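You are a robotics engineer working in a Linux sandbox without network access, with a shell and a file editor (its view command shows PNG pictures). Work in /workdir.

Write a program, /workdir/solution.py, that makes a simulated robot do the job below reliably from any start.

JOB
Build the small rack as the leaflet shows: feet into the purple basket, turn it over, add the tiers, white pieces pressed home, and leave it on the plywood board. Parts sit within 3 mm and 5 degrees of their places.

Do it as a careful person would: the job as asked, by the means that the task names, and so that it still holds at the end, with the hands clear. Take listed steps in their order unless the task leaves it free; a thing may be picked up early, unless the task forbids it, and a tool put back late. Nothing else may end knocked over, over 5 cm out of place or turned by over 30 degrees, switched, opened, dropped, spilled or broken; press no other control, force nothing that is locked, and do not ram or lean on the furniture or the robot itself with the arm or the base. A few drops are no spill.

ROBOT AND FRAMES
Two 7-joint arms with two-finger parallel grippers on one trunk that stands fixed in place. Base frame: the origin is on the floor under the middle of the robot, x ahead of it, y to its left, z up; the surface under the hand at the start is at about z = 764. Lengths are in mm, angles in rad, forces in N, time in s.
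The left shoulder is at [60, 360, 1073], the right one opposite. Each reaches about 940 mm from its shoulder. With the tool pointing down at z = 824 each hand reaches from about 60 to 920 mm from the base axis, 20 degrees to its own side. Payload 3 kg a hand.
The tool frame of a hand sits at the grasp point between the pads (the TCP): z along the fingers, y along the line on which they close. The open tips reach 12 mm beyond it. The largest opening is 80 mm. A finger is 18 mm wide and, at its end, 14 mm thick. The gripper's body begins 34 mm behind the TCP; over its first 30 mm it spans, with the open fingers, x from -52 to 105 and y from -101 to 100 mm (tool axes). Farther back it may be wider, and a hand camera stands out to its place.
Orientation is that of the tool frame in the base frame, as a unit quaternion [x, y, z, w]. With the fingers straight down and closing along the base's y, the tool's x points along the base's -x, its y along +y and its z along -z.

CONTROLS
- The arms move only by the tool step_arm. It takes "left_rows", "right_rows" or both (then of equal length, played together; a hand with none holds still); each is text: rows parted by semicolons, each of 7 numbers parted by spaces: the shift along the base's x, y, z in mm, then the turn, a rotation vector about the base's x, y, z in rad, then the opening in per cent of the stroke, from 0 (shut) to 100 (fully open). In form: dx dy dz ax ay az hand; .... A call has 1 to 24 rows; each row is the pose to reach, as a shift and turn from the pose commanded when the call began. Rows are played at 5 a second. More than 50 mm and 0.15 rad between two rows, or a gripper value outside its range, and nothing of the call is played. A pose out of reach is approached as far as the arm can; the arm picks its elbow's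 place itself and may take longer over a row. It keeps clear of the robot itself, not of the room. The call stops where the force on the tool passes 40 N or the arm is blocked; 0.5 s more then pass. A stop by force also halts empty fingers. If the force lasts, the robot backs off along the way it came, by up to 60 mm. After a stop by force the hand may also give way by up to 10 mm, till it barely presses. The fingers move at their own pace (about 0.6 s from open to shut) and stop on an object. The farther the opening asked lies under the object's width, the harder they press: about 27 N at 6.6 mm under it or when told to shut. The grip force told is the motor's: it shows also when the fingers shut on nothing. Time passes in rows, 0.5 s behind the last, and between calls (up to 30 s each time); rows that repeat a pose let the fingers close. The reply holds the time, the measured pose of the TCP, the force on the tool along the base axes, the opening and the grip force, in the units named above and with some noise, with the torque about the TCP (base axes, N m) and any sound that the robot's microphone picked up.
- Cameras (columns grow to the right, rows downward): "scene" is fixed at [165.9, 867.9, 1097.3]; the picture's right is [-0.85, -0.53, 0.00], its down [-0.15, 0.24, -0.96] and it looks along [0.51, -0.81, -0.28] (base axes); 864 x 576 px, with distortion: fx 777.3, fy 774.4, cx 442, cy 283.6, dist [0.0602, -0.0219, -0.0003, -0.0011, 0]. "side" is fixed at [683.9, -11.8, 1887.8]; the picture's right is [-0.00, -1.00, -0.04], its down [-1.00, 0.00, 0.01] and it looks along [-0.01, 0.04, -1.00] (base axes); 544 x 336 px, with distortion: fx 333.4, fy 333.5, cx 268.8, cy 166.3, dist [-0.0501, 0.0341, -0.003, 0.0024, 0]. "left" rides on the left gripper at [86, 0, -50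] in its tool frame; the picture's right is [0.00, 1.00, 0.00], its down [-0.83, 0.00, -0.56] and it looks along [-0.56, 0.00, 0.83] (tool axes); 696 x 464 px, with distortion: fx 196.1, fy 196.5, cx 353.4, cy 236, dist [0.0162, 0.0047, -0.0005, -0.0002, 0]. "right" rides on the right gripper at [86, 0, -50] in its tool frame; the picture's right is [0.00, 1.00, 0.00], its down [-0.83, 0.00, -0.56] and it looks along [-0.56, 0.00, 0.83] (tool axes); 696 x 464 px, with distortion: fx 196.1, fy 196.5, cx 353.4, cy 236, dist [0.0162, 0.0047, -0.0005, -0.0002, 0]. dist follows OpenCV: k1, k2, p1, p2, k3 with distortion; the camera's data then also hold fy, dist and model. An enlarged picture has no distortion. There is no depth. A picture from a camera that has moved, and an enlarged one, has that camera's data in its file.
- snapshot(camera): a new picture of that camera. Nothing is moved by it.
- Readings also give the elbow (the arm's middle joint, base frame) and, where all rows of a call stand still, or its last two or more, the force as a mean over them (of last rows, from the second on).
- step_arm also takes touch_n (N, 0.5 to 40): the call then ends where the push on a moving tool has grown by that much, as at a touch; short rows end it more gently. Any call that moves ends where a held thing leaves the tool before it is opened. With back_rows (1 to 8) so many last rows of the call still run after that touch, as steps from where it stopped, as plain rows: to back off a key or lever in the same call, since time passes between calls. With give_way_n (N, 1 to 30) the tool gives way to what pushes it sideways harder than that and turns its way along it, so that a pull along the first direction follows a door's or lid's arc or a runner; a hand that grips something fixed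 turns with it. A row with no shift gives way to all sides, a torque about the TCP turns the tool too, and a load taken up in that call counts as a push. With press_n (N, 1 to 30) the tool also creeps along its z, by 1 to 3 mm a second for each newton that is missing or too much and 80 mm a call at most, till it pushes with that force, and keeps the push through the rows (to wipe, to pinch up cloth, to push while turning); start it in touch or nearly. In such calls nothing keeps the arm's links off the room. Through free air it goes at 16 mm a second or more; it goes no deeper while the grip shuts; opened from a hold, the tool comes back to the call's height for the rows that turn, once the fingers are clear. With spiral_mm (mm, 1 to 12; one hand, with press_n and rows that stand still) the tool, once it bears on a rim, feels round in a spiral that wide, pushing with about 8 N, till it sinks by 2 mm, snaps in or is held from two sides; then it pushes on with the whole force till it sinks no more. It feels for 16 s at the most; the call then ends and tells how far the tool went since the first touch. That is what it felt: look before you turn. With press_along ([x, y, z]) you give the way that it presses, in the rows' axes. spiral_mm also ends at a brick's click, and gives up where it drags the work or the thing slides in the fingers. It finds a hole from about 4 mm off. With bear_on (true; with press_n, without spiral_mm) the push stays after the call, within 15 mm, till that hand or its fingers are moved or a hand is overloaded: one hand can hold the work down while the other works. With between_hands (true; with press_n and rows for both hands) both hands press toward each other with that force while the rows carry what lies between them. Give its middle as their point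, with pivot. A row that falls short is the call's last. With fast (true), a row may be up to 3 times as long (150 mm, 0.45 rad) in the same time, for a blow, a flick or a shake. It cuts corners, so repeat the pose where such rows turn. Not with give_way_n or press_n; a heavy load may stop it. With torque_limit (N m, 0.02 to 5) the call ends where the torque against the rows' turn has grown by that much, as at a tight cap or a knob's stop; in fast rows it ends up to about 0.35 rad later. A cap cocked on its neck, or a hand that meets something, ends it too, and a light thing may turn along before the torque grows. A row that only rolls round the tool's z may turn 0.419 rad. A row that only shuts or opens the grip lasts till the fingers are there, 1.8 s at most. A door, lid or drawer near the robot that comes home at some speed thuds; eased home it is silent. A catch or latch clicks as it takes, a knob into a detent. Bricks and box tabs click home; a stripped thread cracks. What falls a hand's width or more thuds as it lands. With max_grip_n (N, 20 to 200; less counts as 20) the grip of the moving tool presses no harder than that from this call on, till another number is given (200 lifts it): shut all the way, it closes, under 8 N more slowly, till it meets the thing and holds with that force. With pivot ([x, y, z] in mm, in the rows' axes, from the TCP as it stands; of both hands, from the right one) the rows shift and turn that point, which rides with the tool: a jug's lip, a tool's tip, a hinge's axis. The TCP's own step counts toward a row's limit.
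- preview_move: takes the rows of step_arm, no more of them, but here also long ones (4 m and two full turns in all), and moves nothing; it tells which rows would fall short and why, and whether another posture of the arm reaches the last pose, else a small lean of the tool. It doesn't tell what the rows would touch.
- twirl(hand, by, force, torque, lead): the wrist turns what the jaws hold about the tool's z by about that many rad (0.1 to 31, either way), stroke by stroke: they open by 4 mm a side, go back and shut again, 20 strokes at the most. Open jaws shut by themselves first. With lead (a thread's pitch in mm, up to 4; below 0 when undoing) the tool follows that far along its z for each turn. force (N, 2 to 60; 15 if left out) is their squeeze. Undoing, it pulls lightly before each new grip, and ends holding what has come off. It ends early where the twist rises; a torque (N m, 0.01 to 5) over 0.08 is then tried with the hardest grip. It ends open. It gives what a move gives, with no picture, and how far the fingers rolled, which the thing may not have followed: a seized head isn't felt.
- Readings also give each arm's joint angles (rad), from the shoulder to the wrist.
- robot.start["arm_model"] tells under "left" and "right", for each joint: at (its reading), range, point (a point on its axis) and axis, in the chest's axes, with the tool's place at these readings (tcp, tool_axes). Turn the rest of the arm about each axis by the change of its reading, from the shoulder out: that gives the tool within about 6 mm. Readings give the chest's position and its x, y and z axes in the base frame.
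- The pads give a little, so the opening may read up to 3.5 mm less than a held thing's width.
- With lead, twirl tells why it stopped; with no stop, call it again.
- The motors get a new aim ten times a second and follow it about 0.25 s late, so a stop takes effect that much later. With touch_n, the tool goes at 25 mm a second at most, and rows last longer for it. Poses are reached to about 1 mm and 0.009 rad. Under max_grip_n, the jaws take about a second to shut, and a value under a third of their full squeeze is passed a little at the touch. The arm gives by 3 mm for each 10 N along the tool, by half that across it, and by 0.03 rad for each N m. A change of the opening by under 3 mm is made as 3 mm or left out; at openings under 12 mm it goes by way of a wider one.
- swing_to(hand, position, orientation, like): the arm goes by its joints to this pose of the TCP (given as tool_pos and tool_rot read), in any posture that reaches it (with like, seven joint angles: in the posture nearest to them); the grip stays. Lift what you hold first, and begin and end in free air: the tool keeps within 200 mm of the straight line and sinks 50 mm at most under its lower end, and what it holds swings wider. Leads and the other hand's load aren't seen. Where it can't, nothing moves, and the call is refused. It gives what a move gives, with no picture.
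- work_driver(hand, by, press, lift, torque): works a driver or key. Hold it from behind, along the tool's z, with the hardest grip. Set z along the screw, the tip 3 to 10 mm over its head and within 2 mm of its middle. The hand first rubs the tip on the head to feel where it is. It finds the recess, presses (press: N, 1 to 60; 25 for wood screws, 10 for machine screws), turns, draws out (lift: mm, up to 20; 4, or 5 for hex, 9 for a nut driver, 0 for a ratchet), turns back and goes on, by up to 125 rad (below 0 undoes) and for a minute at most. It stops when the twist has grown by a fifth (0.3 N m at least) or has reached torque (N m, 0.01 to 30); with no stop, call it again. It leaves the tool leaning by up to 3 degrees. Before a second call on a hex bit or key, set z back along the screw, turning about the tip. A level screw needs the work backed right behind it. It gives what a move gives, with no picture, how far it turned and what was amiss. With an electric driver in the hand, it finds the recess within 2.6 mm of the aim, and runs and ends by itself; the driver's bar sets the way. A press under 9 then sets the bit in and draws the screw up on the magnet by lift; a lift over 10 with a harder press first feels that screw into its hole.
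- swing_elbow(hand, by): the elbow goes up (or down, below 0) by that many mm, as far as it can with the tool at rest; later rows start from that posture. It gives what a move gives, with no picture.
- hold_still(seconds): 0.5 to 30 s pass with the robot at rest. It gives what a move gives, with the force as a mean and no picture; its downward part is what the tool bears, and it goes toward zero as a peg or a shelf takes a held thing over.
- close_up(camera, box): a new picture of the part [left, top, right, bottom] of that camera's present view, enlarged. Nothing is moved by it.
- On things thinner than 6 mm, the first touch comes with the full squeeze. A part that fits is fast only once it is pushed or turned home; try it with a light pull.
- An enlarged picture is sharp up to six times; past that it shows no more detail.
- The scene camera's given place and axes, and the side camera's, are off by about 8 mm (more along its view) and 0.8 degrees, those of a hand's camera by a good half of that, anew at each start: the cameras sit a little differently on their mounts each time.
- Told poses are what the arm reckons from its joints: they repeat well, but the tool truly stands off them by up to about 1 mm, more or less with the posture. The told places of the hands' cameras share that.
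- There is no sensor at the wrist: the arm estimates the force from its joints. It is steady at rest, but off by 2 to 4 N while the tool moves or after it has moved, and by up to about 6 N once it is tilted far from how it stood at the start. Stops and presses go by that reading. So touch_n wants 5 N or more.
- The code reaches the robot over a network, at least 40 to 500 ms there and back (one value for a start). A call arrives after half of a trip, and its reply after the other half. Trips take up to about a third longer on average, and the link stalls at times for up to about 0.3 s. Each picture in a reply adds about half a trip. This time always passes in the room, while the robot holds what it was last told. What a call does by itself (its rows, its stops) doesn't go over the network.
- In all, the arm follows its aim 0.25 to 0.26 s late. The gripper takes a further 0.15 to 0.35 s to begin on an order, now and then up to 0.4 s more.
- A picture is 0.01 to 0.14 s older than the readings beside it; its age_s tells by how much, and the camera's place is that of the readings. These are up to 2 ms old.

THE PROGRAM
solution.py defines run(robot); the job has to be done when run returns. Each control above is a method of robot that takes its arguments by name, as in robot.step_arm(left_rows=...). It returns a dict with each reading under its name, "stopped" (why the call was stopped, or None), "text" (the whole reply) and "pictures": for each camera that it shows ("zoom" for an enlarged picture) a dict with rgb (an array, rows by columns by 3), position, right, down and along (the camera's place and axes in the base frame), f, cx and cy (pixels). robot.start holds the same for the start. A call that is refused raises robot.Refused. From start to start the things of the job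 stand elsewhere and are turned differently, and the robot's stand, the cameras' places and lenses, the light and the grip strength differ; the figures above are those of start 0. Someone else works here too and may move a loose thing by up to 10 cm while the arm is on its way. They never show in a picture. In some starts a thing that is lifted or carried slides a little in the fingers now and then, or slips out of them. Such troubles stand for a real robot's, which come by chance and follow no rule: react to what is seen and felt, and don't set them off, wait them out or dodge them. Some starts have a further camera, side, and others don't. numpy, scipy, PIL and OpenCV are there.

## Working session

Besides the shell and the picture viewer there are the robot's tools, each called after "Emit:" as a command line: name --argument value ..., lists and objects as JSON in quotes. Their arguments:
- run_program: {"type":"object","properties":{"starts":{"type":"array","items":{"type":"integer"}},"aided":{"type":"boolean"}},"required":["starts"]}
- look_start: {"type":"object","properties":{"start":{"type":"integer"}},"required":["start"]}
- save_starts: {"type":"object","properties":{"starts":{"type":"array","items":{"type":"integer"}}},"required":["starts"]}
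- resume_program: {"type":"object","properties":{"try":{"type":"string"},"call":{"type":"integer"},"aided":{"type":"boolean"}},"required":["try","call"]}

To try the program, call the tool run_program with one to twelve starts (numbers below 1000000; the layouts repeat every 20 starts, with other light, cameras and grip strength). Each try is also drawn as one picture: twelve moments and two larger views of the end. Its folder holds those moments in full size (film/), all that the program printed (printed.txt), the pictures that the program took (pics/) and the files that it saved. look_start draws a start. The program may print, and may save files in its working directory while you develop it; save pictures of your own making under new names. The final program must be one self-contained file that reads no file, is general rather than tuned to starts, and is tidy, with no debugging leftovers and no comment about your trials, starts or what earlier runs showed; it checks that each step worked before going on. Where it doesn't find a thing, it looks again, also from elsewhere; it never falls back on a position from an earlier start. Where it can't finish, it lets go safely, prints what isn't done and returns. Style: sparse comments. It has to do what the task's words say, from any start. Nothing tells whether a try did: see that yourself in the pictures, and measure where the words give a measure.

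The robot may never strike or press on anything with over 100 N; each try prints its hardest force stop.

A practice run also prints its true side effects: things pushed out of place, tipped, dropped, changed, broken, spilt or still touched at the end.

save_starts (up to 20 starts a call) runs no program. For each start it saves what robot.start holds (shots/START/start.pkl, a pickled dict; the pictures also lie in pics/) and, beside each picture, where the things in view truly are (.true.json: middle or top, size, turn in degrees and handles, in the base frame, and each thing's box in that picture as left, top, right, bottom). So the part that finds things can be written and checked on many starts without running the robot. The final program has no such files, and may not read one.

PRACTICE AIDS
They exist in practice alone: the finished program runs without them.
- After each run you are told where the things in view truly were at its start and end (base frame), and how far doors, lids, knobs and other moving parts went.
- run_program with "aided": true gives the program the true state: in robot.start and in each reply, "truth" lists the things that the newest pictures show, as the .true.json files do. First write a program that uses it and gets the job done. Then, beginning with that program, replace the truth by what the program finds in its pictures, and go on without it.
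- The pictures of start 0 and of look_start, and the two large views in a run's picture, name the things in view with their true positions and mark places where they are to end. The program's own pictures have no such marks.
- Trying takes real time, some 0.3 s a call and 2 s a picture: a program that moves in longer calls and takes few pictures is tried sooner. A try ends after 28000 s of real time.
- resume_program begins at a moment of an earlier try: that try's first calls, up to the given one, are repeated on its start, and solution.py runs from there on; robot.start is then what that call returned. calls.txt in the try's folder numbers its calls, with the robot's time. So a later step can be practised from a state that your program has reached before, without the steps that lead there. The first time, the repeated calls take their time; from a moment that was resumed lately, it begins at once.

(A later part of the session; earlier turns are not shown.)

```bash
cd /workdir/dev; cat f_bench.py dbg.py load.py dry.py mock.py
```

```text
# ---------------------------------------------------------------- knowing where things are

TABLE = 764.0
BOARD_THICKNESS, STAND_HEIGHT = 8.0, 12.0
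COLOURS = ("purple", "pink", "blue")
PIECES = {"foot": 2, "side": 4, "handle": 2}
STANDING = (4, 3, 1.5, 1, 0.5, 2)
# yaw, tilt, roll, distance, sideways shift
CALIBRATION_VIEWS = [(0, -10, 0, 330, 0), (0, -5, 0, 200, 0), (0, 12, 0, 250, -90), (55, -5, 0, 230, 0),
                     (15, -25, 20, 230, 0), (-15, -25, -20, 230, 0), (-55, -5, 0, 230, 0), (0, 0, 0, 240, 110)]


def attitude(yaw=0.0, tilt=0.0, roll=0.0):
    """The tool pointing down, tilted forward, rolled sideways and turned about the vertical."""
    return turn("z", yaw) @ turn("x", roll) @ turn("y", -tilt) @ DOWN


def levelled(T):
    return pose(T[:3, 3]) @ turn("z", heading(T)) @ turn("x", 180 * (T[2, 2] < 0))


def align_lens(lens, views, sightings):
    """Sets the lens's mount so that the poses found in single views agree; returns the common pose."""
    marks = lattice((-90, 90), (-60, 60), (-40, 0), pitch=180)
    seen = [apply(inv(view.T) @ T, marks) for view, T in zip(views, sightings)]

    def misses(v):
        world = apply(sightings[0] @ twist(v[:6]), marks)
        errors = [apply(view.told @ twist(v[6:]), points) - world for view, points in zip(views, seen)]
        return np.r_[np.ravel(errors), v[6:] / np.r_[4, 4, 4, 0.008, 0.008, 0.008]]

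    v = least_squares(misses, np.zeros(12), loss="soft_l1", x_scale=np.tile([1, 1, 1, 0.005, 0.005, 0.005], 2)).x
    lens.fix = twist(v[6:])
    return sightings[0] @ twist(v[:6])


class Bench:
    """What stands on the board, and how the hands get about and look at it."""

    def __init__(self, robot):
        self.arms = Arms(robot)
        self.board = None
        self.ground = TABLE + 200
        self.things = []

    @property
    def level(self):
        return TABLE + BOARD_THICKNESS if self.board is None else self.board[2, 3]

    def named(self, name):
        return [thing for thing in self.things if thing.name == name]

    def load(self, hand):
        return next((thing for thing in self.things if thing.hand == hand), None)

    def rests(self):
        return [shift(z=self.level + TUB), shift(z=self.level) @ turn("x", 180)]

    def relief(self, margin, skip=()):
        return Relief(self.ground, [b for b in self.things if b.hand is None and not b.lost and b not in skip], margin)

    def clearance(self, hand, relief, points=None):
        """Function that tells how high the arm and its load pass over the relief at a tool pose."""
        if points is None:
            fingers = finger_points(max(self.arms.gap(hand), self.arms.opening[hand]))
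            points = np.vstack([GRIPPER, fingers] + [bulk(b) for b in self.things if b.hand == hand])
        return lambda T: relief.clearance(np.vstack([apply(T, points), forearm_points(self.arms.shoulder[hand], T)]))

    def travel(self, hand, goal):
        self.arms.move(hand, *route(self.arms.aim[hand], goal, self.clearance(hand, self.relief(16))))

    def park(self, hand):
        spot = shift(380, 0.5 * self.board[1, 3] + SIDE[hand] * 450, self.level + 400) @ DOWN
        if apart(self.arms.aim[hand], spot)[0] > 10:
            self.travel(hand, spot)
            self.arms.raise_elbow(hand)

    def peer(self, hand, target, distance, facing, aside=0.0):
        """Takes the hand's camera as near to this view of the target as reach and room allow."""
        T = self.arms.viewpoint(hand, target, distance, facing) @ shift(y=aside)
        clearance = self.clearance(hand, self.relief(16))
        for _ in range(40):
            T = shift(z=max(0.0, HEADROOM + 1 - clearance(T))) @ T
            if self.arms.stretch(hand, T) < REACH - 30:
                break
            T = shift(*15 * unit(self.arms.shoulder[hand][:2] - T[:2, 3])) @ T
        self.travel(hand, T)

    def look(self, hand, *bodies):
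        return self.arms.close_up(hand, np.vstack([body.corners(self.arms.tools()) for body in bodies]))

    def overview(self):
        """Finds the board, and the baskets roughly; the hands look from elsewhere while that fails."""
        arms = self.arms
        views = {name: SEEN(name, arms.view_of(name, picture)) for name, picture in arms.robot.start["pictures"].items()}
        for spot in ((600, 200), (500, 400), (700, 150), (450, 170), None):
            own = [views[hand] for hand in HANDS]
            for purple, _ in find_basket(list(views.values()), "purple", (600, 0), (400, 800), self.rests())[:1]:
                board, clearness = find_board(own, purple[:3, 3], self.level)
                guesses = {colour: find_basket(own, colour, board[:3, 3], (330, 580), self.rests())
                           for colour in COLOURS}
                LOG("overview", show(board), clearness, {c: [round(float(q[1]), 2) for q in g] for c, g in guesses.items()})
                if clearness > 0.5 and all(found and found[0][1] > 0.58 for found in guesses.values()):
                    self.board = board
                    self.things = [Body(SHAPES["basket"], found[0][0], name=colour) for colour, found in guesses.items()]
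                    self.ground = np.maximum(Relief.surroundings(board), self.level + 100)
                    return
            if spot is None:
                raise Trouble("the board with its three baskets was not found")
            for hand in HANDS:
                self.peer(hand, (spot[0], SIDE[hand] * spot[1], TABLE), 400, attitude(tilt=-10))
            views = {name: arms.snapshot(name) for name in views}

    def spot_basket(self, views, basket, reach):
        """Finds a loose basket near its last place, upright or not; returns its match."""
        trials = [(0.0, basket.T)]
        for rest in self.rests():
            for T, _ in find_basket(views, basket.name, basket.T[:3, 3], reach, [rest])[:1]:
                trial = Body(basket.members, T)
                offsets = grid(x=(8, 2), y=(8, 2), z=(8, 4), rz=(4, 2))
                trials.append((locate(views, trial, [], offsets, (5, 5, 6, 1, 1, 2), 1.5), trial.T))
        share, basket.T = max(trials, key=lambda trial: trial[0])
        LOG("spot", basket.name, show(basket.T), [round(float(t[0]), 2) for t in trials])
        return share

    def calibrate(self, hand):
        """Measures how the hand's camera sits on its mount, by looking at a basket from several sides."""
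        lens = self.arms.lenses[hand]
        basket = min(self.things, key=lambda b: np.linalg.norm(b.T[:2, 3] - self.arms.shoulder[hand][:2]))
        views, sightings = [], []
        for yaw, tilt, roll, distance, aside in CALIBRATION_VIEWS * 3:
            self.peer(hand, basket.corners().mean(0), distance, attitude(yaw, tilt, roll), aside)
            view, trial = self.look(hand, basket), Body(basket.members, basket.T)
            share = locate([view], trial, [], grid(x=(12, 2), y=(12, 2), z=(9, 3), rz=(3, 1.5)), (5, 5, 6, 1, 1, 2), 1.5)
            LOG("calibrate", hand, show(trial.T), share)
            if share < 0.7:
                views, sightings = [], []
                self.spot_basket([self.arms.snapshot(hand)], basket, 150)
                continue
            views.append(view)
            sightings.append(trial.T)
            basket.T = sightings[0]
            if len(views) == len(CALIBRATION_VIEWS):
                basket.T = levelled(align_lens(lens, views, sightings))
                share = match(fit(views, [basket], [(5, 5, 5, 0.05, 0.05, 2)], lenses=[lens], widths=(2.5, 1.5, 1, 1)))
                LOG("calibrated", hand, show(basket.T), share, (untwist(lens.fix) * np.r_[1, 1, 1, 1e3, 1e3, 1e3]).round(1))
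                if share > 0.7:
                    return basket.corners()[:, 2].min()
                views, sightings = [], []
        raise Trouble("the %s camera could not be set right" % hand)

    def sweep(self, hand, yaw):
        """Pictures of this hand's half of the board."""
        spots = sorted(apply(self.board, [(x, 0, 0) for x in (-380, -240, -100, 100, 240, 380)]), key=lambda p: p[1])
        views = []
        for spot in spots[::-SIDE[hand]][:3]:
            self.peer(hand, spot, 330, attitude(yaw, -15))
            part = lattice((-170, 170), (-170, 170), (0, 100), pitch=400)
            views.append(self.arms.close_up(hand, apply(pose(spot, self.board[:3, :3]), part)))
        return views

    def spot_pieces(self, views):
        """Finds the white pieces that stand in the stands."""
        self.things = [thing for thing in self.things if thing.name not in POST or thing.hand]
        guesses = []
        for T in find_standing(views, self.board, self.level + STAND_HEIGHT):
            trials = [Body(SHAPES[kind], T, name=kind) for kind in POST]
            offsets = grid(x=(30, 2), y=(1.5, 1.5), rz=(3, 1.5))
            shares = [locate(views, trial, self.things, offsets, STANDING, 1.5, 2) for trial in trials]
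            LOG("piece", show(T), np.round(shares, 2))
            if max(shares) > 0.6:
                guesses.append(trials[np.argmax(shares)])
        for piece in guesses:
            share = match(fit(views, [piece], [STANDING], self.things + guesses))
            LOG("piece", piece.name, show(piece.T), share)
            if share > 0.7:
                self.things.append(piece)

    def survey(self):
        self.overview()
        views, levels = [], []
        for hand in HANDS:
            self.park(OTHER[hand])
            levels.append(self.calibrate(hand))
            views += self.sweep(hand, 0)
        self.board[2, 3] = np.mean(levels)
        for yaw in (25, -25, None):
            sure = all([self.spot_basket(views, self.named(colour)[0], 150) > 0.6 for colour in COLOURS])
            self.spot_pieces(views)
            if sure and all(len(self.named(kind)) == count for kind, count in PIECES.items()):
                break
            if yaw is None:
                raise Trouble("not all parts of the rack were found")
            views = []
            for hand in HANDS:
                self.park(OTHER[hand])
                views += self.sweep(hand, yaw)
        self.board = find_board(views, self.board[:3, 3], self.level)[0]
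        LOG("board", show(self.board))
        self.ground = Relief.surroundings(self.board)
        for kind in POST:
            for piece in self.named(kind):
                stand = np.zeros_like(self.ground)
                self.ground = np.maximum(self.ground, Relief.chart.fill(stand, box(150, 64, piece.T), piece.T[2, 3]))
def overlay(view,bodies,others=(),scale=1.5):
    im=cv2.resize(view.picture['rgb'][...,::-1],None,fx=scale,fy=scale,interpolation=cv2.INTER_CUBIC)
    for b in bodies:
        pts,n=view.visible_edges(b,list(bodies)+list(others))
        if len(pts)==0: continue
        uv=view.project(apply(b.world(view.tools),pts)); pl,st=view.contrast(uv,n,3)
        ok=((np.abs(pl)<1.3)&(st>0.15)).any(1)
        for a,g in zip(uv,ok): cv2.circle(im,tuple(int(v) for v in ((a+.5)*scale-.5)*16),int(13*scale),(0,255,0) if g else (0,0,255),-1,cv2.LINE_AA,4)
    return im
def show(T):
    e=Rotation.from_matrix(T[:3,:3]).as_euler('ZYX',degrees=True)
    return '[%.1f %.1f %.1f | %.1f %.1f %.1f]'%(*T[:3,3],*e)
import pickle,time,os
NV=[0]; T00=time.time(); LOGF=[]; KEPT={}; BUILDER=[]
def LOG(*a):
    if not LOGF: LOGF.append(open('log.txt','w',buffering=1))
    print(*[round(float(x),2) if isinstance(x,(float,np.floating)) else x for x in a],file=LOGF[0])
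def TRACE(a,h,r):
    extra=[l for l in r['text'].split('\n') if l and not l.startswith(('left_','right_','chest','t:','left joints','right joints'))]
    e=a.tool(h)[:3,3]-a.aim[h][:3,3]; an=np.degrees(rotvec(a.tool(h)@inv(a.aim[h])))
    LOG('      #%d t%.0f %s p%s e%s a%s F%s gap%.1f st%.0f q%s'%(a.robot._n-1,r['t'],h[0],np.round(r[h+'_tool_pos']),e.round(1),an.round(1),np.round(r[h+'_contact_force']),r[h+'_finger_gap'],a.stretch(h,a.tool(h)),np.round(r[h+'_joint angles'],1)),'EXTRA %s'%extra if extra else '')
def SEEN(cam,v):
    NV[0]+=1; v.name='v%03d_%s'%(NV[0],cam)
    things=[(b.name,b.T,b.hand,[([k for k in SHAPES if SHAPES[k] is s][0],p) for s,p in b.members]) for b in BUILDER[0].things] if BUILDER else []
    pickle.dump(dict(picture=v.picture,tools=v.tools,gaps=v.gaps,cam=cam,fix=v.lens.fix,gains=v.lens.gains,things=things),open(v.name+'.pkl','wb'))
    return v
def DRAW(v,bodies,others=(),tag=''):
    cv2.imwrite(v.name+'_'+tag+'.jpg',overlay(v,bodies,others,1.25))
def KEEP(**k): KEPT.update(k)
def STATE(b): BUILDER[:]=[b]
np.set_printoptions(suppress=True,linewidth=200)
import pickle,sys,json,glob,os
for f in ('a_geom','b_shapes','b_models','c_vision','c2_find','d_arms','e_room','f_bench','g_build','dbg'):
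    exec(open('/workdir/dev/%s.py'%f).read())
def loadview(path,lens=None):
    d=pickle.load(open(path,'rb'))
    if lens is None:
        lens=Lens(d['picture']); lens.fix=d['fix']; lens.gains=d.get('gains',lens.gains)
    v=View(d['picture'],lens,d['tools'],d['gaps']); v.name=os.path.basename(path)[:-4]; v.cam=d['cam']
    v.things=[Body([(SHAPES[k],p) for k,p in m],T,h,n) for n,T,h,m in d.get('things',[])]
    return v
class FakeRobot:
    def __init__(s,n): s.start=pickle.load(open('/workdir/shots/%d/start.pkl'%n,'rb'))
BOARDS={0:(685,60),1:(585,110),2:(635,210),3:(635,160),5:(635,160),6:(635,160),9:(635,160),4:(585,210),8:(585,210),7:(535,260),10:(735,210),11:(585,60),12:(685,210),18:(685,210),13:(635,110),14:(585,160),15:(585,160),16:(735,110),17:(685,160),19:(685,160)}
def true_bodies(n):
    x,y=BOARDS[n%20]; B=SHAPES['basket']
    d={'purple':Body(B,shift(x+20,y,772)@turn('z',90)@turn('x',180)),'pink':Body(B,shift(x-88,y+275,818)@turn('z',90)),'blue':Body(B,shift(x-88,y-275,818)@turn('z',90))}
    for k,dy in (('foot',175),('handle',235),('side',295),('side',355)):
        for s in (1,-1): d['%s%d'%(k,dy*s)]=Body(SHAPES[k],shift(x+80,y+dy*s,784),name=k)
    return d
def start_views(n):
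    r=FakeRobot(n); a=Arms(r)
    return a,{c:a.view_of(c,p) for c,p in r.start['pictures'].items()}
# kinematic dry run: perception is replaced by the true layout
exec(open('/workdir/dev/load.py').read())
exec(open('/workdir/dev/mock.py').read().split("os.makedirs")[0])
os.makedirs('/workdir/tmp/mock',exist_ok=True); os.chdir('/workdir/tmp/mock')
def DRAW(*a): pass
def SEEN(c,v): v.name=''; return v
def locate(*a,**k): return 1.0
def fit(v,b,*a,**k): return np.ones((len(b),len(v),2))*100
WORST=[0]; PICKS=[]
_play=Arms.play
def play(s,paths,**k):
    for h,p in paths.items():
        WORST[0]=max(WORST[0],max(s.stretch(h,T) for T in subdivide(s.aim[h],list(p),20,5)))
        s.robot.now[h+'_finger_gap']=max(5,s.opening[h])
    return _play(s,paths,**k)
Arms.play=play
Arms.close_up=lambda s,c,p: type('V',(),dict(name=''))()
_pick=Builder.pick
def pick(s,h,t,g):
    PICKS.append('%s%s%+d/%d'%(h[0].upper(),t.name[:2],t.T[1,3]-s.board[1,3],lean(t.T@g@DOWN))); _pick(s,h,t,g)
Builder.pick=pick
def survey(s):
    s.board=shift(*BOARDS[n],772)@turn('z',90); s.things=[]
    for k,b in true_bodies(n).items():
        b.name=b.name or k; s.things.append(b)
    s.ground=Relief.surroundings(s.board)
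    for kind in POST:
        for piece in s.named(kind): s.ground=np.maximum(s.ground,Relief.chart.fill(np.zeros_like(s.ground),box(150,64,piece.T),piece.T[2,3]))
Builder.survey=survey
for n in map(int,sys.argv[1:]):
    WORST[0]=0; PICKS.clear(); b=Builder(Robot(n)); t=time.time()
    try: b.build()
    except Trouble as e: print('TROUBLE',e)
    print(n,BOARDS[n],'site',(b.rack.T[:2,3]-BOARDS[n]).round(),'worst %.0f'%WORST[0],' '.join(PICKS),'t%.0f'%(time.time()-t))
import pickle,sys,runpy,numpy as np,os
from scipy.spatial.transform import Rotation as Ro
class Robot:
    class Refused(Exception): pass
    def __init__(s,n):
        s.start=pickle.load(open('/workdir/shots/%d/start.pkl'%n,'rb')); s.now={k:v for k,v in s.start.items() if k!='pictures'}; s._n=0
    def rep(s): s._n+=1; return dict(s.now,text='',stopped=None,pictures={})
    def step_arm(s,**k):
        for h in ('left','right'):
            if h+'_rows' in k:
                r=np.array([[float(x) for x in q.split()] for q in k[h+'_rows'].split(';')]); assert len(r)<=24
                s.now[h+'_tool_pos']=list(np.array(s.now[h+'_tool_pos'])+r[-1,:3]); s.now[h+'_tool_rot']=list((Ro.from_rotvec(r[-1,3:6])*Ro.from_quat(s.now[h+'_tool_rot'])).as_quat())
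        return s.rep()
    def swing_elbow(s,**k): return s.rep()
    def snapshot(s,camera): return dict(s.rep(),pictures={camera:s.start['pictures'][camera]})
    def close_up(s,camera,box): return dict(s.rep(),pictures={'zoom':s.start['pictures'][camera]})
os.makedirs('/workdir/tmp/mock',exist_ok=True); os.chdir('/workdir/tmp/mock')
runpy.run_path('/workdir/solution.py')['run'](Robot(int(sys.argv[1])))
```

```bash
cd /workdir/dev; cat g_build.py
```

```text
# ---------------------------------------------------------------- building the rack

TIER = POST["side"] + BOSS
STANCE = BOSS + POST["foot"]
GRIP_DEPTH = {"foot": 0.0, "side": 3.5, "handle": 5.0}
HALF_TURN = turn("z", 180)
UNREACHABLE = 1e4
IN_RAIL_GRIP, IN_WALL_GRIP, ON_BOARD = (4, 1, 4, 3, 5, 1), (3, 3, 3, 6, 3, 3), (4, 4, 1, 0.3, 0.3, 2)


def end_places(z, flipped=False):
    return [shift(end * SOCKET_X, 0, z) @ turn("x", 180 * flipped) @ turn("z", -90) for end in (1, -1)]


# What goes onto the purple basket, in the leaflet's order, and where in that basket's frame.
PLAN = ([("foot", place) for place in end_places(-BOSS, True)]
        + [("side", place) for place in end_places(0)] + [("pink", shift(z=TIER))]
        + [("side", place) for place in end_places(TIER)] + [("blue", shift(z=2 * TIER))]
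        + [("handle", place) for place in end_places(2 * TIER)])


def grips(name):
    """Tool poses in the thing's frame, with how far each leans."""
    if name in POST:
        return [(shift(z=RAIL[name] - GRIP_DEPTH[name] + 0.1 * tilt) @ turn("z", yaw) @ attitude(tilt=tilt), tilt)
                for yaw in (0, 180) for tilt in (0, 7, 14, 21, 28)]
    return [(shift(0, wall * 55.5, -8) @ turn("x", -9 * wall) @ attitude(yaw), 0) for wall in (-1, 1) for yaw in (0, 180)]


class Builder(Bench):
    def __init__(self, robot):
        super().__init__(robot)
        self.rack = None
        self.todo = list(range(len(PLAN)))
        self.carrying = self.unchecked = None

    def effort(self, hand, T, clearance, rise):
        """How awkward this tool pose is, with room to rise from it; infinite where it can't be taken."""
        stretch = max(self.arms.stretch(hand, shift(z=z) @ T) for z in (0, rise))
        twisted = self.arms.twist_of_wrist(hand, T)
        if stretch > REACH or not -150 < twisted < 108 or clearance(T) < 3:
            return np.inf
        return stretch / 20 + max(0.0, stretch - 660) ** 2 / 50 + (twisted / 30) ** 2

    def easiest(self, thing, target, relief, allowed=lambda hand, grip: True):
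        """The easiest way to take the thing, and to bring it to the target: effort, hand and grip."""
        options = [(UNREACHABLE, None, None)]
        for hand in HANDS:
            clearance = self.clearance(hand, relief, GRIPPER)
            for grip, tilt in self.holds(thing):
                cost = self.effort(hand, thing.T @ grip, clearance, 110) + 0.6 * tilt
                if target is not None and cost < np.inf:
                    cost += min(self.effort(hand, T @ grip, clearance, 50) for T in (target, target @ HALF_TURN))
                if allowed(hand, grip):
                    options.append((cost, hand, grip))
        return min(options, key=lambda option: option[0])

    def choose(self):
        """The step to do next, with its part, hand and grip; parts are shared out over all their places."""
        name, relief = PLAN[self.todo[0]][0], self.relief(6)
        steps, parts = [step for step in self.todo if PLAN[step][0] == name], self.named(name)
        ways = [[self.easiest(part, self.rack.T @ PLAN[step][1], relief) for part in parts] for step in steps]
        costs = np.array([[way[0] for way in row] for row in ways]).reshape(len(steps), len(parts))
        now = [np.isclose(PLAN[step][1][2, 3], PLAN[steps[0]][1][2, 3]) for step in steps]
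        pairs = [(i, j) for i, j in zip(*linear_sum_assignment(costs)) if now[i] and costs[i, j] < UNREACHABLE]
        if not pairs:
            raise Trouble("no hand can get at a %s part" % name)
        i, j = min(pairs, key=lambda pair: costs[pair])
        return steps[i], parts[j], *ways[i][j][1:]

    def holds(self, thing):
        if thing is self.rack:
            return [(place @ shift(z=-1) @ grip, tilt) for _, place in thing.members[1:3] for grip, tilt in grips("foot")]
        return grips(thing.name)

    def confirm(self, view, thing):
        """Refines the pose of a thing that should stand where it was last seen."""
        before = thing.T
        spread = STANDING if thing.name in POST else ON_BOARD
        share = locate([view], thing, self.things, grid(x=(8, 1.3), y=(8, 1.3), rz=(4, 1.3)), spread)
        LOG("confirm", thing.name, show(thing.T), share, view.name)
        DRAW(view, [thing], self.things, thing.name)
        if share < 0.6:
            thing.T, thing.lost = before, True
            raise Trouble("the %s part is not where it was" % thing.name)

    def check_hold(self, hand):
        if self.arms.gap(hand) < 1.5:
            raise Trouble("the %s hand holds nothing" % hand)

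    def confirm_held(self, view, thing):
        """Measures how the thing sits in the fingers."""
        self.check_hold(thing.hand)
        before = thing.T
        if thing.name in POST:
            share = locate([view], thing, self.things, grid(x=(4, 1), y=(2, 1), z=(4, 2), rx=(3, 1.5), ry=(4, 2)), IN_RAIL_GRIP)
        else:
            share = locate([view], thing, self.things, grid(x=(3, 3), y=(4, 2), z=(8, 2), rx=(8, 2), ry=(4, 2)), IN_WALL_GRIP, 1.5)
        LOG("held", thing.name, show(inv(before) @ thing.T), share, view.name)
        DRAW(view, [thing], self.things, "held")
        if share < 0.55:
            thing.T = before
            raise Trouble("the %s part was not made out in the hand" % thing.name)

    def pick(self, hand, thing, grip):
        arms = self.arms
        LOG("PICK", hand, thing.name, show(thing.T @ grip @ DOWN), arms.stretch(hand, thing.T @ grip), arms.now["t"])
        self.park(OTHER[hand])
        arms.opening[hand] = 24 if thing is self.rack else 30 if thing.name in POST else 38
        self.travel(hand, thing.T @ grip @ shift(z=-42))
        self.confirm(self.look(hand, thing), thing)
        arms.move(hand, thing.T @ grip @ shift(z=-24), rest=0)
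        arms.move(hand, thing.T @ grip, step=6, touch_n=10)
        arms.jaws(hand, 0)
        self.check_hold(hand)
        LOG("gap", arms.gap(hand))
        thing.T, thing.hand = inv(arms.tool(hand)) @ thing.T, hand
        arms.move(hand, shift(z=16) @ arms.aim[hand], step=6)

    def let_go(self, hand, opening):
        arms, thing = self.arms, self.load(hand)
        if thing:
            thing.T, thing.hand = arms.tool(hand) @ thing.T, None
        arms.jaws(hand, opening)
        arms.move(hand, arms.aim[hand] @ shift(z=-42), step=15)

    def push(self, hand, home, limit):
        """Pushes down towards this tool pose till it snaps home or resists; returns the height that is left."""
        arms = self.arms
        arms.heard, idle = "", arms.force(hand)[2]
        arms.move(hand, shift(z=9) @ home, step=2.5, loaded=True)
        for _ in range(16):
            off, force = arms.tool(hand)[:3, 3] - home[:3, 3], arms.force(hand)[2] - idle
            LOG("  push", off.round(1), arms.force(hand).round(0), arms.heard)
            if force > (limit if off[2] < 8.5 else 10) or off[2] < -4 or ("snap" in arms.heard and off[2] < 1 and force > 12):
                break
            down = np.clip((limit + 1.5 - force) * 0.55, 1, 4)
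            if arms.play({hand: [shift(*-0.8 * off[:2], -down) @ arms.aim[hand]]}, step=2, loaded=True):
                break
        arms.play({hand: [arms.tool(hand)]}, step=8, loaded=True)
        return off[2]

    def seat(self, hand, thing, step):
        """Sets the held thing into its place on the rack."""
        arms, rack = self.arms, self.rack
        clearance = self.clearance(hand, self.relief(6), GRIPPER)
        place = min((PLAN[step][1], PLAN[step][1] @ HALF_TURN),
                    key=lambda T: min(self.effort(hand, rack.T @ T @ inv(thing.T), clearance, 50), UNREACHABLE)
                    + apart(rack.T @ T @ inv(thing.T), arms.aim[hand])[1] / 30)

        def home():
            return rack.T @ place @ inv(thing.T)

        LOG("SEAT", hand, step, show(home() @ DOWN), arms.stretch(hand, home()), arms.now["t"])
        self.travel(hand, shift(z=45) @ home())
        for height in (17, 14):
            view = self.look(hand, thing, Body(SHAPES["basket"], rack.T @ shift(z=max(place[2, 3] // TIER * TIER - 1, 0))))
            self.confirm_held(view, thing)
            self.confirm(view, rack)
            arms.move(hand, shift(z=height) @ home(), step=12)
        left = self.push(hand, home(), 32 if thing.name in POST else 10)
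        if left > 8:
            arms.move(hand, shift(z=30) @ arms.aim[hand], step=10)
            raise Trouble("the %s part did not go into its place" % thing.name)
        self.let_go(hand, 18 if thing.name in POST else 30)

    def gaps_at_corners(self, view, part, place):
        """How high each of the part's pegs or sockets stands over its place, and how far it is off sideways."""
        rack, spread = self.rack, (2, 2, 4, 3, 3, 1)
        part.T = rack.T @ place
        locate([view], part, self.things, grid(z=(10, 2), ry=(4, 2), rx=(3, 3)), spread)
        tally = fit([view], [part, rack], [spread, ON_BOARD], self.things)
        LOG("misfit", part.name, show(inv(rack.T @ place) @ part.T), match(tally[0]), match(tally[1]), view.name)
        DRAW(view, [part, rack], self.things, "misfit")
        if min(match(tally[0]), match(tally[1])) < 0.55:
            raise Trouble("the %s part is not seen in its place" % part.name)
        joints = box(2 * SOCKET_Y, 0) if part.name in POST else box(2 * SOCKET_X, 2 * SOCKET_Y)
        off = apply(inv(rack.T @ place) @ part.T, joints) - joints
        return joints, off[:, 2], np.linalg.norm(off[:, :2], axis=1).max()

    def press(self, hand, spot):
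        """Presses on this spot, a pose with its x along a rail or rim, with shut fingers."""
        clearance = self.clearance(hand, self.relief(6), GRIPPER)
        home = min((spot @ shift(z=12 + 0.1 * tilt) @ attitude(yaw, tilt) for yaw in (0, 180) for tilt in (0, 10, 20)),
                   key=lambda T: min(self.effort(hand, T, clearance, 40), UNREACHABLE) + lean(T @ DOWN))
        self.arms.opening[hand] = 0
        self.travel(hand, shift(z=25) @ home)
        self.push(hand, home, 34)
        self.arms.opening[hand] = 24
        self.arms.move(hand, shift(z=40) @ home, step=15)

    def secure(self):
        """Sees that the part that was set in last is home, pressing it further if need be."""
        step, part, hand = self.unchecked
        place = PLAN[step][1]
        for last in (False, False, True):
            joints, heights, aside = self.gaps_at_corners(self.look(hand, part, self.rack), part, place)
            if heights.max() < 2.0 and aside < 2.5:
                break
            if last or heights.max() > PEG - 1:
                raise Trouble("the %s part is not home" % part.name)
            high = joints[heights.argmax()]
            if part.name in POST:
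                self.press(hand, self.rack.T @ place @ shift(high[0] * 0.4 * (np.ptp(heights) > 1.5 and part.name != "handle"), 0, RAIL[part.name]))
            else:
                self.press(hand, self.rack.T @ place @ shift(x=high[0]) @ turn("z", 90))
        self.things.remove(part)
        self.rack.members.append((part.members[0][0], place))
        self.todo.remove(step)
        self.unchecked = None

    def add_part(self):
        if self.carrying is None:
            step, part, hand, grip = self.choose()
            self.pick(hand, part, grip)
            self.carrying = step, part, hand
        step, part, hand = self.carrying
        self.seat(hand, part, step)
        self.carrying, self.unchecked = None, self.carrying

    def site(self):
        """A free spot on the board, handy for both arms, as the pose of the rack standing there."""
        relief, spots = self.relief(30, [self.rack]), []
        footprint = lattice((-62, 62), (-95, 95), (self.level + STAND_HEIGHT + 4,) * 2)
        for x, y, _ in apply(self.board, lattice((-BOARD[0] / 2, BOARD[0] / 2), (-BOARD[1] / 2, BOARD[1] / 2), (0, 0), pitch=10)):
            points = footprint + (x, y, 0)
            on_board = np.all(np.abs(apply(inv(self.board), points)[:, :2]) < np.array(BOARD) / 2 - 22)
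            if on_board and relief.clearance(points) > 0:
                top = shift(x, y, self.level + 350) @ DOWN
                gap = min(np.linalg.norm(b.T[:2, 3] - (x, y)) for b in self.things if b is not self.rack)
                spots.append((max(self.arms.stretch(hand, top) for hand in HANDS) - 1.5 * min(gap, 230), x, y))
        if not spots:
            raise Trouble("there is no room on the board")
        return shift(*min(spots)[1:], self.level + STANCE) @ turn("z", 90)

    def turn_over(self):
        """One hand lifts the basket by a foot and lets it hang; the other takes its rim and stands it up."""
        arms, rack, site = self.arms, self.rack, self.site()
        _, giver, grip = self.easiest(rack, None, self.relief(6), lambda hand, G: hand == "left" and inv(G)[1, 3] > 0)
        taker = OTHER[giver]
        self.pick(giver, rack, grip)
        arms.move(giver, shift(z=110) @ arms.aim[giver])
        foot_end = np.sign(grip[0, 3])
        hanging = pose((site[0, 3] - 20, site[1, 3] - SIDE[giver] * 50, self.level + 265),
                       np.array([foot_end * EZ, -SIDE[giver] * foot_end * EX, -SIDE[giver] * EY]).T)
        LOG("hang", np.linalg.det(hanging), show(hanging @ grip @ DOWN), show(site))
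        self.travel(giver, hanging @ grip)
        rim = min((G for G, _ in grips("purple")), key=lambda G: (hanging @ G)[0, 3] - 50 * (hanging @ G)[2, 0])
        arms.opening[taker] = 40
        self.travel(taker, hanging @ rim @ shift(z=-130))
        self.confirm_held(self.look(taker, rack), rack)
        arms.move(taker, arms.tool(giver) @ rack.T @ rim @ shift(z=-40))
        self.confirm_held(self.look(taker, rack), rack)
        arms.move(taker, arms.tool(giver) @ rack.T @ rim, step=8, touch_n=10)
        arms.jaws(taker, 0)
        self.check_hold(taker)
        arms.jaws(giver, 30)
        rack.T, rack.hand = inv(arms.tool(taker)) @ arms.tool(giver) @ rack.T, taker
        arms.move(giver, arms.aim[giver] @ shift(z=-90))
        self.park(giver)
        site = min((site, site @ HALF_TURN), key=lambda T: apart(T @ inv(rack.T), arms.aim[taker])[1])
        self.travel(taker, shift(z=50) @ site @ inv(rack.T))
        self.confirm_held(self.look(taker, rack), rack)
        arms.move(taker, shift(z=8) @ site @ inv(rack.T), step=20)
        LOG("set down", arms.play({taker: [shift(z=-5) @ site @ inv(rack.T)]}, step=2, touch_n=5), show(arms.tool(taker) @ rack.T))
        self.let_go(taker, 30)
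        rack.T = site
        self.confirm(self.look(taker, rack), rack)

    def refind(self, thing):
        """Looks for a basket, or the rack, around its last place and then farther off."""
        free = [hand for hand in HANDS if not self.load(hand)]
        for yaw, reach in ((0, 170), (35, 250), (-35, 500)):
            hand = min(free, key=lambda h: np.linalg.norm(self.arms.shoulder[h][:2] - thing.T[:2, 3]))
            self.park(OTHER[hand])
            self.peer(hand, np.r_[thing.T[:2, 3], self.level], 400, attitude(yaw, -15))
            if self.spot_basket([self.arms.snapshot(hand)], thing, reach) > 0.5:
                self.peer(hand, thing.corners().mean(0), 260, attitude(yaw, -15))
                if self.spot_basket([self.look(hand, thing)], thing, 20) > 0.7:
                    thing.lost = False
                    return
        raise Trouble("the %s part was not found again" % thing.name)

    def recover(self):
        arms = self.arms
        for hand in HANDS:
            thing = self.load(hand)
            if thing and arms.gap(hand) < 1.5:
                thing.T, thing.hand, thing.lost = arms.tool(hand) @ thing.T, None, True
                self.carrying = None
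                LOG("DROPPED", thing.name, show(thing.T), arms.heard)
                for camera in arms.lenses:
                    arms.snapshot(camera)
                if thing.name in POST or thing is self.rack:
                    raise SystemExit
            if not self.load(hand) and arms.opening[hand] < 20:
                arms.jaws(hand, 24)
        for hand in HANDS:
            if self.load(hand):
                self.park(hand)
        for thing in self.things:
            if thing.lost:
                self.refind(thing)

    def advance(self):
        if self.unchecked:
            self.secure()
        elif PLAN[self.todo[0]][0] != "foot" and (self.rack.hand or self.rack.T[2, 2] < 0):
            self.turn_over()
        else:
            self.add_part()

    def build(self):
        self.survey()
        self.rack = self.named("purple")[0]
        troubles, upset = 0, False
        while self.todo:
            try:
                if upset:
                    self.recover()
                upset = False
                self.advance()
            except Trouble as trouble:
                print("Trouble:", trouble)
                LOG("TROUBLE", trouble)
                troubles, upset = troubles + 1, True
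                if troubles > 4:
                    raise
        for hand in HANDS:
            self.park(hand)


def run(robot):
    builder = Builder(robot)
    STATE(builder)
    try:
        builder.build()
    except (Trouble, SystemExit):
        print("not done")
    print("end", builder.arms.now["t"], round(time.time() - T00))
```

```bash
cd /workdir/runs; for s in 21 22 23 30; do echo "=== $s"; grep -v '^      #' 011_start$s/log.txt | grep -E 'misfit|TROUBLE|held|set down' | cut -c1-110 | awk '{printf "%s\n",$0}' | head -70; done | head -150
```

```text
=== 21
held foot [0.0 -0.3 0.4 | -0.0 0.1 -2.5] 0.97 v028_left
held foot [-0.2 -0.2 0.1 | -0.1 -0.0 -0.1] 0.95 v029_left
misfit foot [0.1 -0.2 0.7 | -0.0 0.1 0.8] 0.96 0.91 v030_left
held foot [0.2 0.3 -0.3 | -0.2 0.1 -2.1] 0.89 v032_right
held foot [-0.4 0.2 0.6 | 0.1 -0.1 0.1] 0.9 v033_right
misfit foot [-0.0 -0.3 1.8 | 0.1 -0.1 -0.2] 0.88 0.88 v034_right
held purple [-2.4 0.5 3.5 | 0.0 -3.2 -0.4] 0.88 v036_right
held purple [-0.1 0.0 0.4 | -0.0 -0.0 -0.0] 0.91 v037_right
held purple [0.5 0.9 -2.1 | 0.0 0.6 -1.5] 0.89 v038_right
set down stopped in row 7 (right hand): the force on the tool changed by as much as was asked; the commanded p
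held side [-0.2 -0.5 -0.3 | 0.2 0.1 -0.5] 0.96 v041_left
held side [0.2 -0.1 0.5 | -0.0 -0.0 -0.0] 0.93 v042_left
misfit side [-0.0 0.1 0.6 | 0.0 -0.1 -0.2] 0.91 0.97 v043_left
held side [-0.1 -0.3 -0.0 | 0.1 -0.1 -1.0] 0.9 v045_right
held side [0.2 0.6 0.9 | 0.1 -0.2 0.2] 0.93 v046_right
misfit side [0.3 -0.0 0.5 | 0.0 -0.2 0.1] 0.92 0.94 v047_right
held pink [0.6 -1.4 -0.5 | 0.0 -0.1 0.4] 0.9 v049_left
held pink [-0.4 0.3 -0.4 | 0.1 0.0 -0.0] 0.93 v050_left
misfit pink [0.3 0.9 -0.3 | -0.1 0.0 -0.6] 0.94 0.93 v051_left
held side [0.2 -0.0 -0.1 | 0.1 0.0 0.2] 0.95 v053_left
held side [0.1 0.4 0.5 | -0.1 0.1 0.1] 0.93 v054_left
misfit side [-0.0 0.3 0.2 | 0.0 -0.0 -0.3] 0.87 0.94 v055_left
held side [0.2 -0.6 0.4 | -0.2 -0.1 -1.1] 0.95 v057_right
held side [-0.4 0.9 0.1 | 0.1 0.0 0.2] 0.91 v058_right
misfit side [0.3 0.0 0.5 | -0.0 0.0 -0.1] 0.9 0.93 v059_right
held blue [-0.2 -0.7 0.2 | 0.2 -0.1 1.0] 0.91 v061_right
held blue [0.4 0.1 0.2 | 0.1 -0.1 -0.1] 0.91 v062_right
misfit blue [-0.5 -0.3 0.6 | 0.4 0.1 -0.2] 0.92 0.88 v063_right
held handle [-0.2 0.5 -0.4 | 0.2 0.1 -0.9] 0.95 v065_left
held handle [-0.5 0.1 0.0 | -0.0 0.6 0.1] 0.97 v066_left
misfit handle [-0.1 0.1 0.5 | -0.1 -0.1 0.1] 0.86 0.95 v067_left
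held handle [-0.5 0.4 -0.5 | -0.1 1.1 -0.9] 0.93 v069_right
held handle [-0.3 -0.5 0.4 | -0.5 -0.1 -0.8] 0.94 v070_right
misfit handle [0.3 0.3 0.8 | -0.2 -0.4 -0.6] 0.88 0.95 v071_right
=== 22
held foot [0.2 0.1 0.2 | -0.1 -0.0 -0.5] 0.97 v028_left
held foot [-0.1 -0.1 0.6 | -0.2 -0.4 -0.0] 0.93 v029_left
misfit foot [0.1 0.0 0.2 | -0.0 0.1 -0.0] 0.93 0.86 v030_left
held foot [-0.4 -0.2 0.6 | -0.3 -0.3 -0.6] 0.95 v032_left
held foot [-0.5 0.2 -0.1 | 0.1 0.2 0.1] 0.95 v033_left
misfit foot [0.3 -0.0 0.5 | 0.1 0.2 0.4] 0.94 0.87 v034_left
held purple [-1.6 -1.0 6.0 | 0.4 -3.0 -0.3] 0.93 v036_right
held purple [0.4 -0.1 0.1 | -0.0 0.1 0.1] 0.92 v037_right
held purple [2.4 1.3 -1.1 | -0.2 -0.4 -1.0] 0.76 v038_right
set down stopped in row 6 (right hand): the force on the tool changed by as much as was asked; the commanded p
held side [0.3 0.1 -0.2 | -0.1 -0.0 -0.4] 0.89 v041_left
held side [-0.5 -0.2 0.1 | 0.0 0.0 0.0] 0.89 v042_left
misfit side [-0.0 0.2 0.7 | 0.1 -0.1 -0.9] 0.92 0.96 v043_left
held side [0.1 -0.6 0.6 | -0.3 0.0 0.7] 0.95 v045_right
held side [-0.3 -0.0 -0.2 | -0.2 0.1 -0.2] 0.97 v046_right
misfit side [-0.1 -0.1 0.6 | -0.0 0.1 0.4] 0.93 0.96 v047_right
held pink [-0.3 -0.7 -0.6 | -0.1 0.0 0.7] 0.9 v049_left
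held pink [0.2 -0.4 0.2 | 0.0 -0.0 -0.0] 0.91 v050_left
misfit pink [-0.1 0.3 0.0 | -0.1 -0.2 -0.2] 0.92 0.96 v051_left
held side [-0.2 0.1 -0.2 | 0.2 0.0 -0.2] 0.91 v053_left
held side [0.0 -0.5 -0.0 | 0.1 0.1 -0.1] 0.94 v054_left
misfit side [0.0 0.2 0.4 | 0.1 -0.0 -0.1] 0.88 0.95 v055_left
held side [0.0 -0.6 -0.3 | -0.4 0.0 1.0] 0.94 v057_right
held side [-0.3 0.2 0.6 | -0.0 0.0 -0.1] 0.94 v058_right
misfit side [-0.2 -0.0 -0.1 | -0.1 0.1 0.2] 0.94 0.96 v059_right
held blue [0.3 -1.6 -0.4 | -0.1 -0.2 0.4] 0.92 v061_left
held blue [-0.1 0.1 0.2 | 0.1 -0.1 0.2] 0.91 v062_left
misfit blue [0.7 -0.2 0.3 | -0.0 0.3 0.1] 0.92 0.95 v063_left
held handle [-0.4 0.2 0.6 | -0.0 -0.2 0.2] 0.97 v065_left
held handle [-0.1 -0.2 -0.7 | 0.1 0.6 0.1] 0.97 v066_left
misfit handle [-0.1 0.1 0.6 | -0.1 0.3 -0.2] 0.88 0.96 v067_left
held handle [-0.1 -0.8 0.4 | -0.3 0.1 0.7] 0.96 v069_right
held handle [0.0 0.0 0.2 | 0.0 0.1 -0.2] 0.9 v070_right
misfit handle [-0.1 -0.1 1.9 | -0.2 0.9 -0.4] 0.88 0.94 v071_right
misfit handle [-0.1 -0.2 0.2 | -0.3 -0.1 -1.6] 0.75 0.93 v072_right
=== 23
held foot [0.6 0.2 0.1 | 0.1 0.1 0.0] 0.96 v028_left
held foot [-0.6 0.1 0.2 | -0.1 0.0 -0.0] 0.96 v029_left
misfit foot [0.2 0.1 0.4 | -0.0 0.1 -0.2] 0.95 0.83 v030_left
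held foot [0.4 -0.2 0.0 | 0.0 0.1 0.1] 0.91 v032_left
held foot [-0.2 0.1 0.1 | 0.1 -0.0 -0.0] 0.96 v033_left
misfit foot [0.4 0.1 0.0 | 0.2 0.1 0.2] 0.95 0.9 v034_left
held purple [-1.7 1.0 4.4 | -0.0 -2.5 0.1] 0.93 v036_right
held purple [0.0 0.1 0.2 | -0.0 -0.0 0.0] 0.93 v037_right
held purple [1.7 1.6 -0.1 | -0.4 -0.5 -0.6] 0.78 v038_right
set down stopped in row 6 (right hand): the force on the tool changed by as much as was asked; the commanded p
held side [0.2 -0.3 0.1 | 0.0 0.1 -1.0] 0.93 v041_left
held side [-0.2 0.1 -0.3 | -0.0 0.1 0.1] 0.95 v042_left
misfit side [0.1 0.3 1.0 | 0.1 -0.1 -0.8] 0.93 0.97 v043_left
held side [-0.3 -0.7 0.0 | -0.0 0.2 -0.7] 0.97 v045_right
held side [0.0 0.1 0.1 | 0.0 -0.1 -0.0] 0.95 v046_right
misfit side [0.0 -0.1 0.6 | 0.0 0.1 0.3] 0.96 0.96 v047_right
held pink [-0.1 -1.3 0.1 | -0.1 0.0 0.7] 0.95 v049_left
held pink [0.4 0.1 0.0 | -0.0 -0.0 0.1] 0.96 v050_left
TROUBLE the pink part did not go into its place
held pink [-0.2 -0.4 -0.6 | 0.0 -0.0 0.2] 0.95 v051_left
held pink [-0.0 0.2 0.1 | 0.0 -0.0 0.0] 0.96 v052_left
TROUBLE the pink part did not go into its place
held pink [-0.4 0.2 0.2 | -0.1 0.3 0.1] 0.98 v053_left
held pink [0.6 -0.2 -0.2 | 0.0 -0.0 -0.0] 0.95 v054_left
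misfit pink [-0.3 1.2 -0.0 | -0.2 -0.3 -0.8] 0.92 0.97 v055_left
held side [-0.1 -0.4 -0.3 | 0.3 0.1 -0.4] 0.95 v057_left
held side [-0.2 -0.1 0.1 | -0.1 0.0 0.0] 0.95 v058_left
misfit side [0.0 0.4 0.6 | 0.1 -0.1 -0.4] 0.91 0.95 v059_left
held side [0.0 -0.6 -0.3 | -0.1 0.1 -0.8] 0.9 v061_right
held side [-0.2 -0.2 0.3 | 0.0 -0.0 -0.1] 0.94 v062_right
misfit side [0.0 -0.1 -0.2 | 0.1 -0.0 0.3] 0.96 0.95 v063_right
held blue [-0.3 -0.6 -0.1 | -0.0 0.1 0.5] 0.88 v065_right
held blue [0.3 -0.2 0.2 | 0.0 -0.1 -0.0] 0.92 v066_right
misfit blue [-0.2 -0.1 -0.3 | 0.3 0.3 -0.0] 0.97 0.98 v067_right
held handle [-0.6 0.2 0.2 | 0.1 -0.2 -0.6] 0.91 v069_left
held handle [-0.1 -0.1 -0.9 | 0.2 0.8 0.3] 0.93 v070_left
misfit handle [-0.1 0.1 2.5 | -0.1 0.7 -0.0] 0.77 0.94 v071_left
misfit handle [0.0 -0.1 0.7 | 0.0 -0.3 -0.3] 0.87 0.95 v072_left
held handle [0.2 -0.5 0.0 | -0.5 -0.1 0.4] 0.97 v074_right
held handle [-0.4 -0.1 0.4 | -0.4 -0.0 -0.6] 0.99 v075_right
misfit handle [-0.2 -0.1 2.2 | 0.1 1.1 -0.5] 0.89 0.97 v076_right
misfit handle [-0.2 0.0 -0.0 | -0.0 -0.1 0.1] 0.91 0.96 v077_right
=== 30
held foot [-0.0 -0.2 0.9 | 0.5 -0.3 -1.0] 0.98 v028_left
held foot [-0.3 0.0 -0.4 | -0.1 0.3 -0.0] 0.98 v029_left
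misfit foot [0.4 0.0 -0.2 | 0.0 -0.0 0.1] 0.97 0.97 v030_left
held foot [0.3 0.5 0.2 | 0.1 0.0 0.8] 0.94 v032_left
held foot [-0.4 -0.2 0.1 | -0.0 0.0 -0.0] 0.92 v033_left
misfit foot [0.1 -0.0 -0.1 | -0.1 0.0 -0.1] 0.98 0.89 v034_left
held purple [-2.8 -0.7 4.2 | -0.0 -2.8 -0.3] 0.88 v036_right
held purple [0.1 0.1 0.9 | -0.1 -0.0 0.2] 0.92 v037_right
held purple [-0.4 0.3 -0.7 | 0.0 0.4 -0.9] 0.87 v038_right
set down stopped in row 7 (right hand): the force on the tool changed by as much as was asked; the commanded p
held side [0.1 0.4 -0.1 | -0.1 0.0 0.3] 0.98 v041_left
held side [-0.1 -0.2 0.2 | -0.0 -0.0 0.1] 0.97 v042_left
misfit side [-0.1 0.3 0.7 | 0.1 0.1 -0.4] 0.91 0.96 v043_left
held side [0.6 -0.5 -0.4 | -0.2 0.1 -0.6] 0.9 v045_right
held side [-0.4 0.6 0.1 | -0.1 -0.1 0.1] 0.89 v046_right
misfit side [0.2 -0.2 0.5 | -0.0 -0.1 -0.2] 0.93 0.94 v047_right
held pink [-0.1 -1.3 -0.7 | -0.2 -0.1 0.9] 0.9 v049_left
held pink [-0.4 -0.2 0.4 | -0.0 -0.1 0.1] 0.91 v050_left
misfit pink [-0.2 0.1 0.2 | 0.0 -0.1 -0.1] 0.94 0.95 v051_left
held side [0.2 -0.5 0.1 | -0.0 -0.2 -0.5] 0.92 v053_left
held side [-0.2 0.3 -0.2 | -0.1 0.2 0.0] 0.95 v054_left
misfit side [-0.2 0.0 0.1 | 0.1 0.1 -0.1] 0.89 0.96 v055_left
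held side [-0.1 0.1 -0.1 | 0.4 -0.1 -0.6] 0.87 v057_right
held side [-0.1 0.2 0.5 | -0.0 -0.2 0.1] 0.83 v058_right
misfit side [-0.0 -0.2 -0.0 | 0.0 0.1 0.1] 0.84 0.96 v059_right
held blue [-0.3 -0.9 0.0 | -0.1 -0.2 0.6] 0.89 v061_left
held blue [0.1 0.1 0.3 | -0.1 0.1 0.0] 0.91 v062_left
misfit blue [-0.1 -0.3 0.1 | -0.1 -0.2 0.1] 0.94 0.98 v063_left
held handle [0.3 0.2 -0.2 | -0.1 -0.3 -0.1] 0.97 v065_left
held handle [-0.5 -0.4 0.2 | -0.1 0.4 -0.0] 0.96 v066_left
misfit handle [-0.1 0.1 0.2 | 0.0 0.2 -0.3] 0.94 0.98 v067_left
held handle [-0.7 -0.2 -0.8 | -0.6 1.0 -0.6] 0.81 v069_right
held handle [0.8 0.7 0.8 | 0.3 -1.0 0.3] 0.9 v070_right
misfit handle [-0.1 -0.3 0.2 | 0.0 0.1 -0.2] 0.85 0.92 v071_right
```

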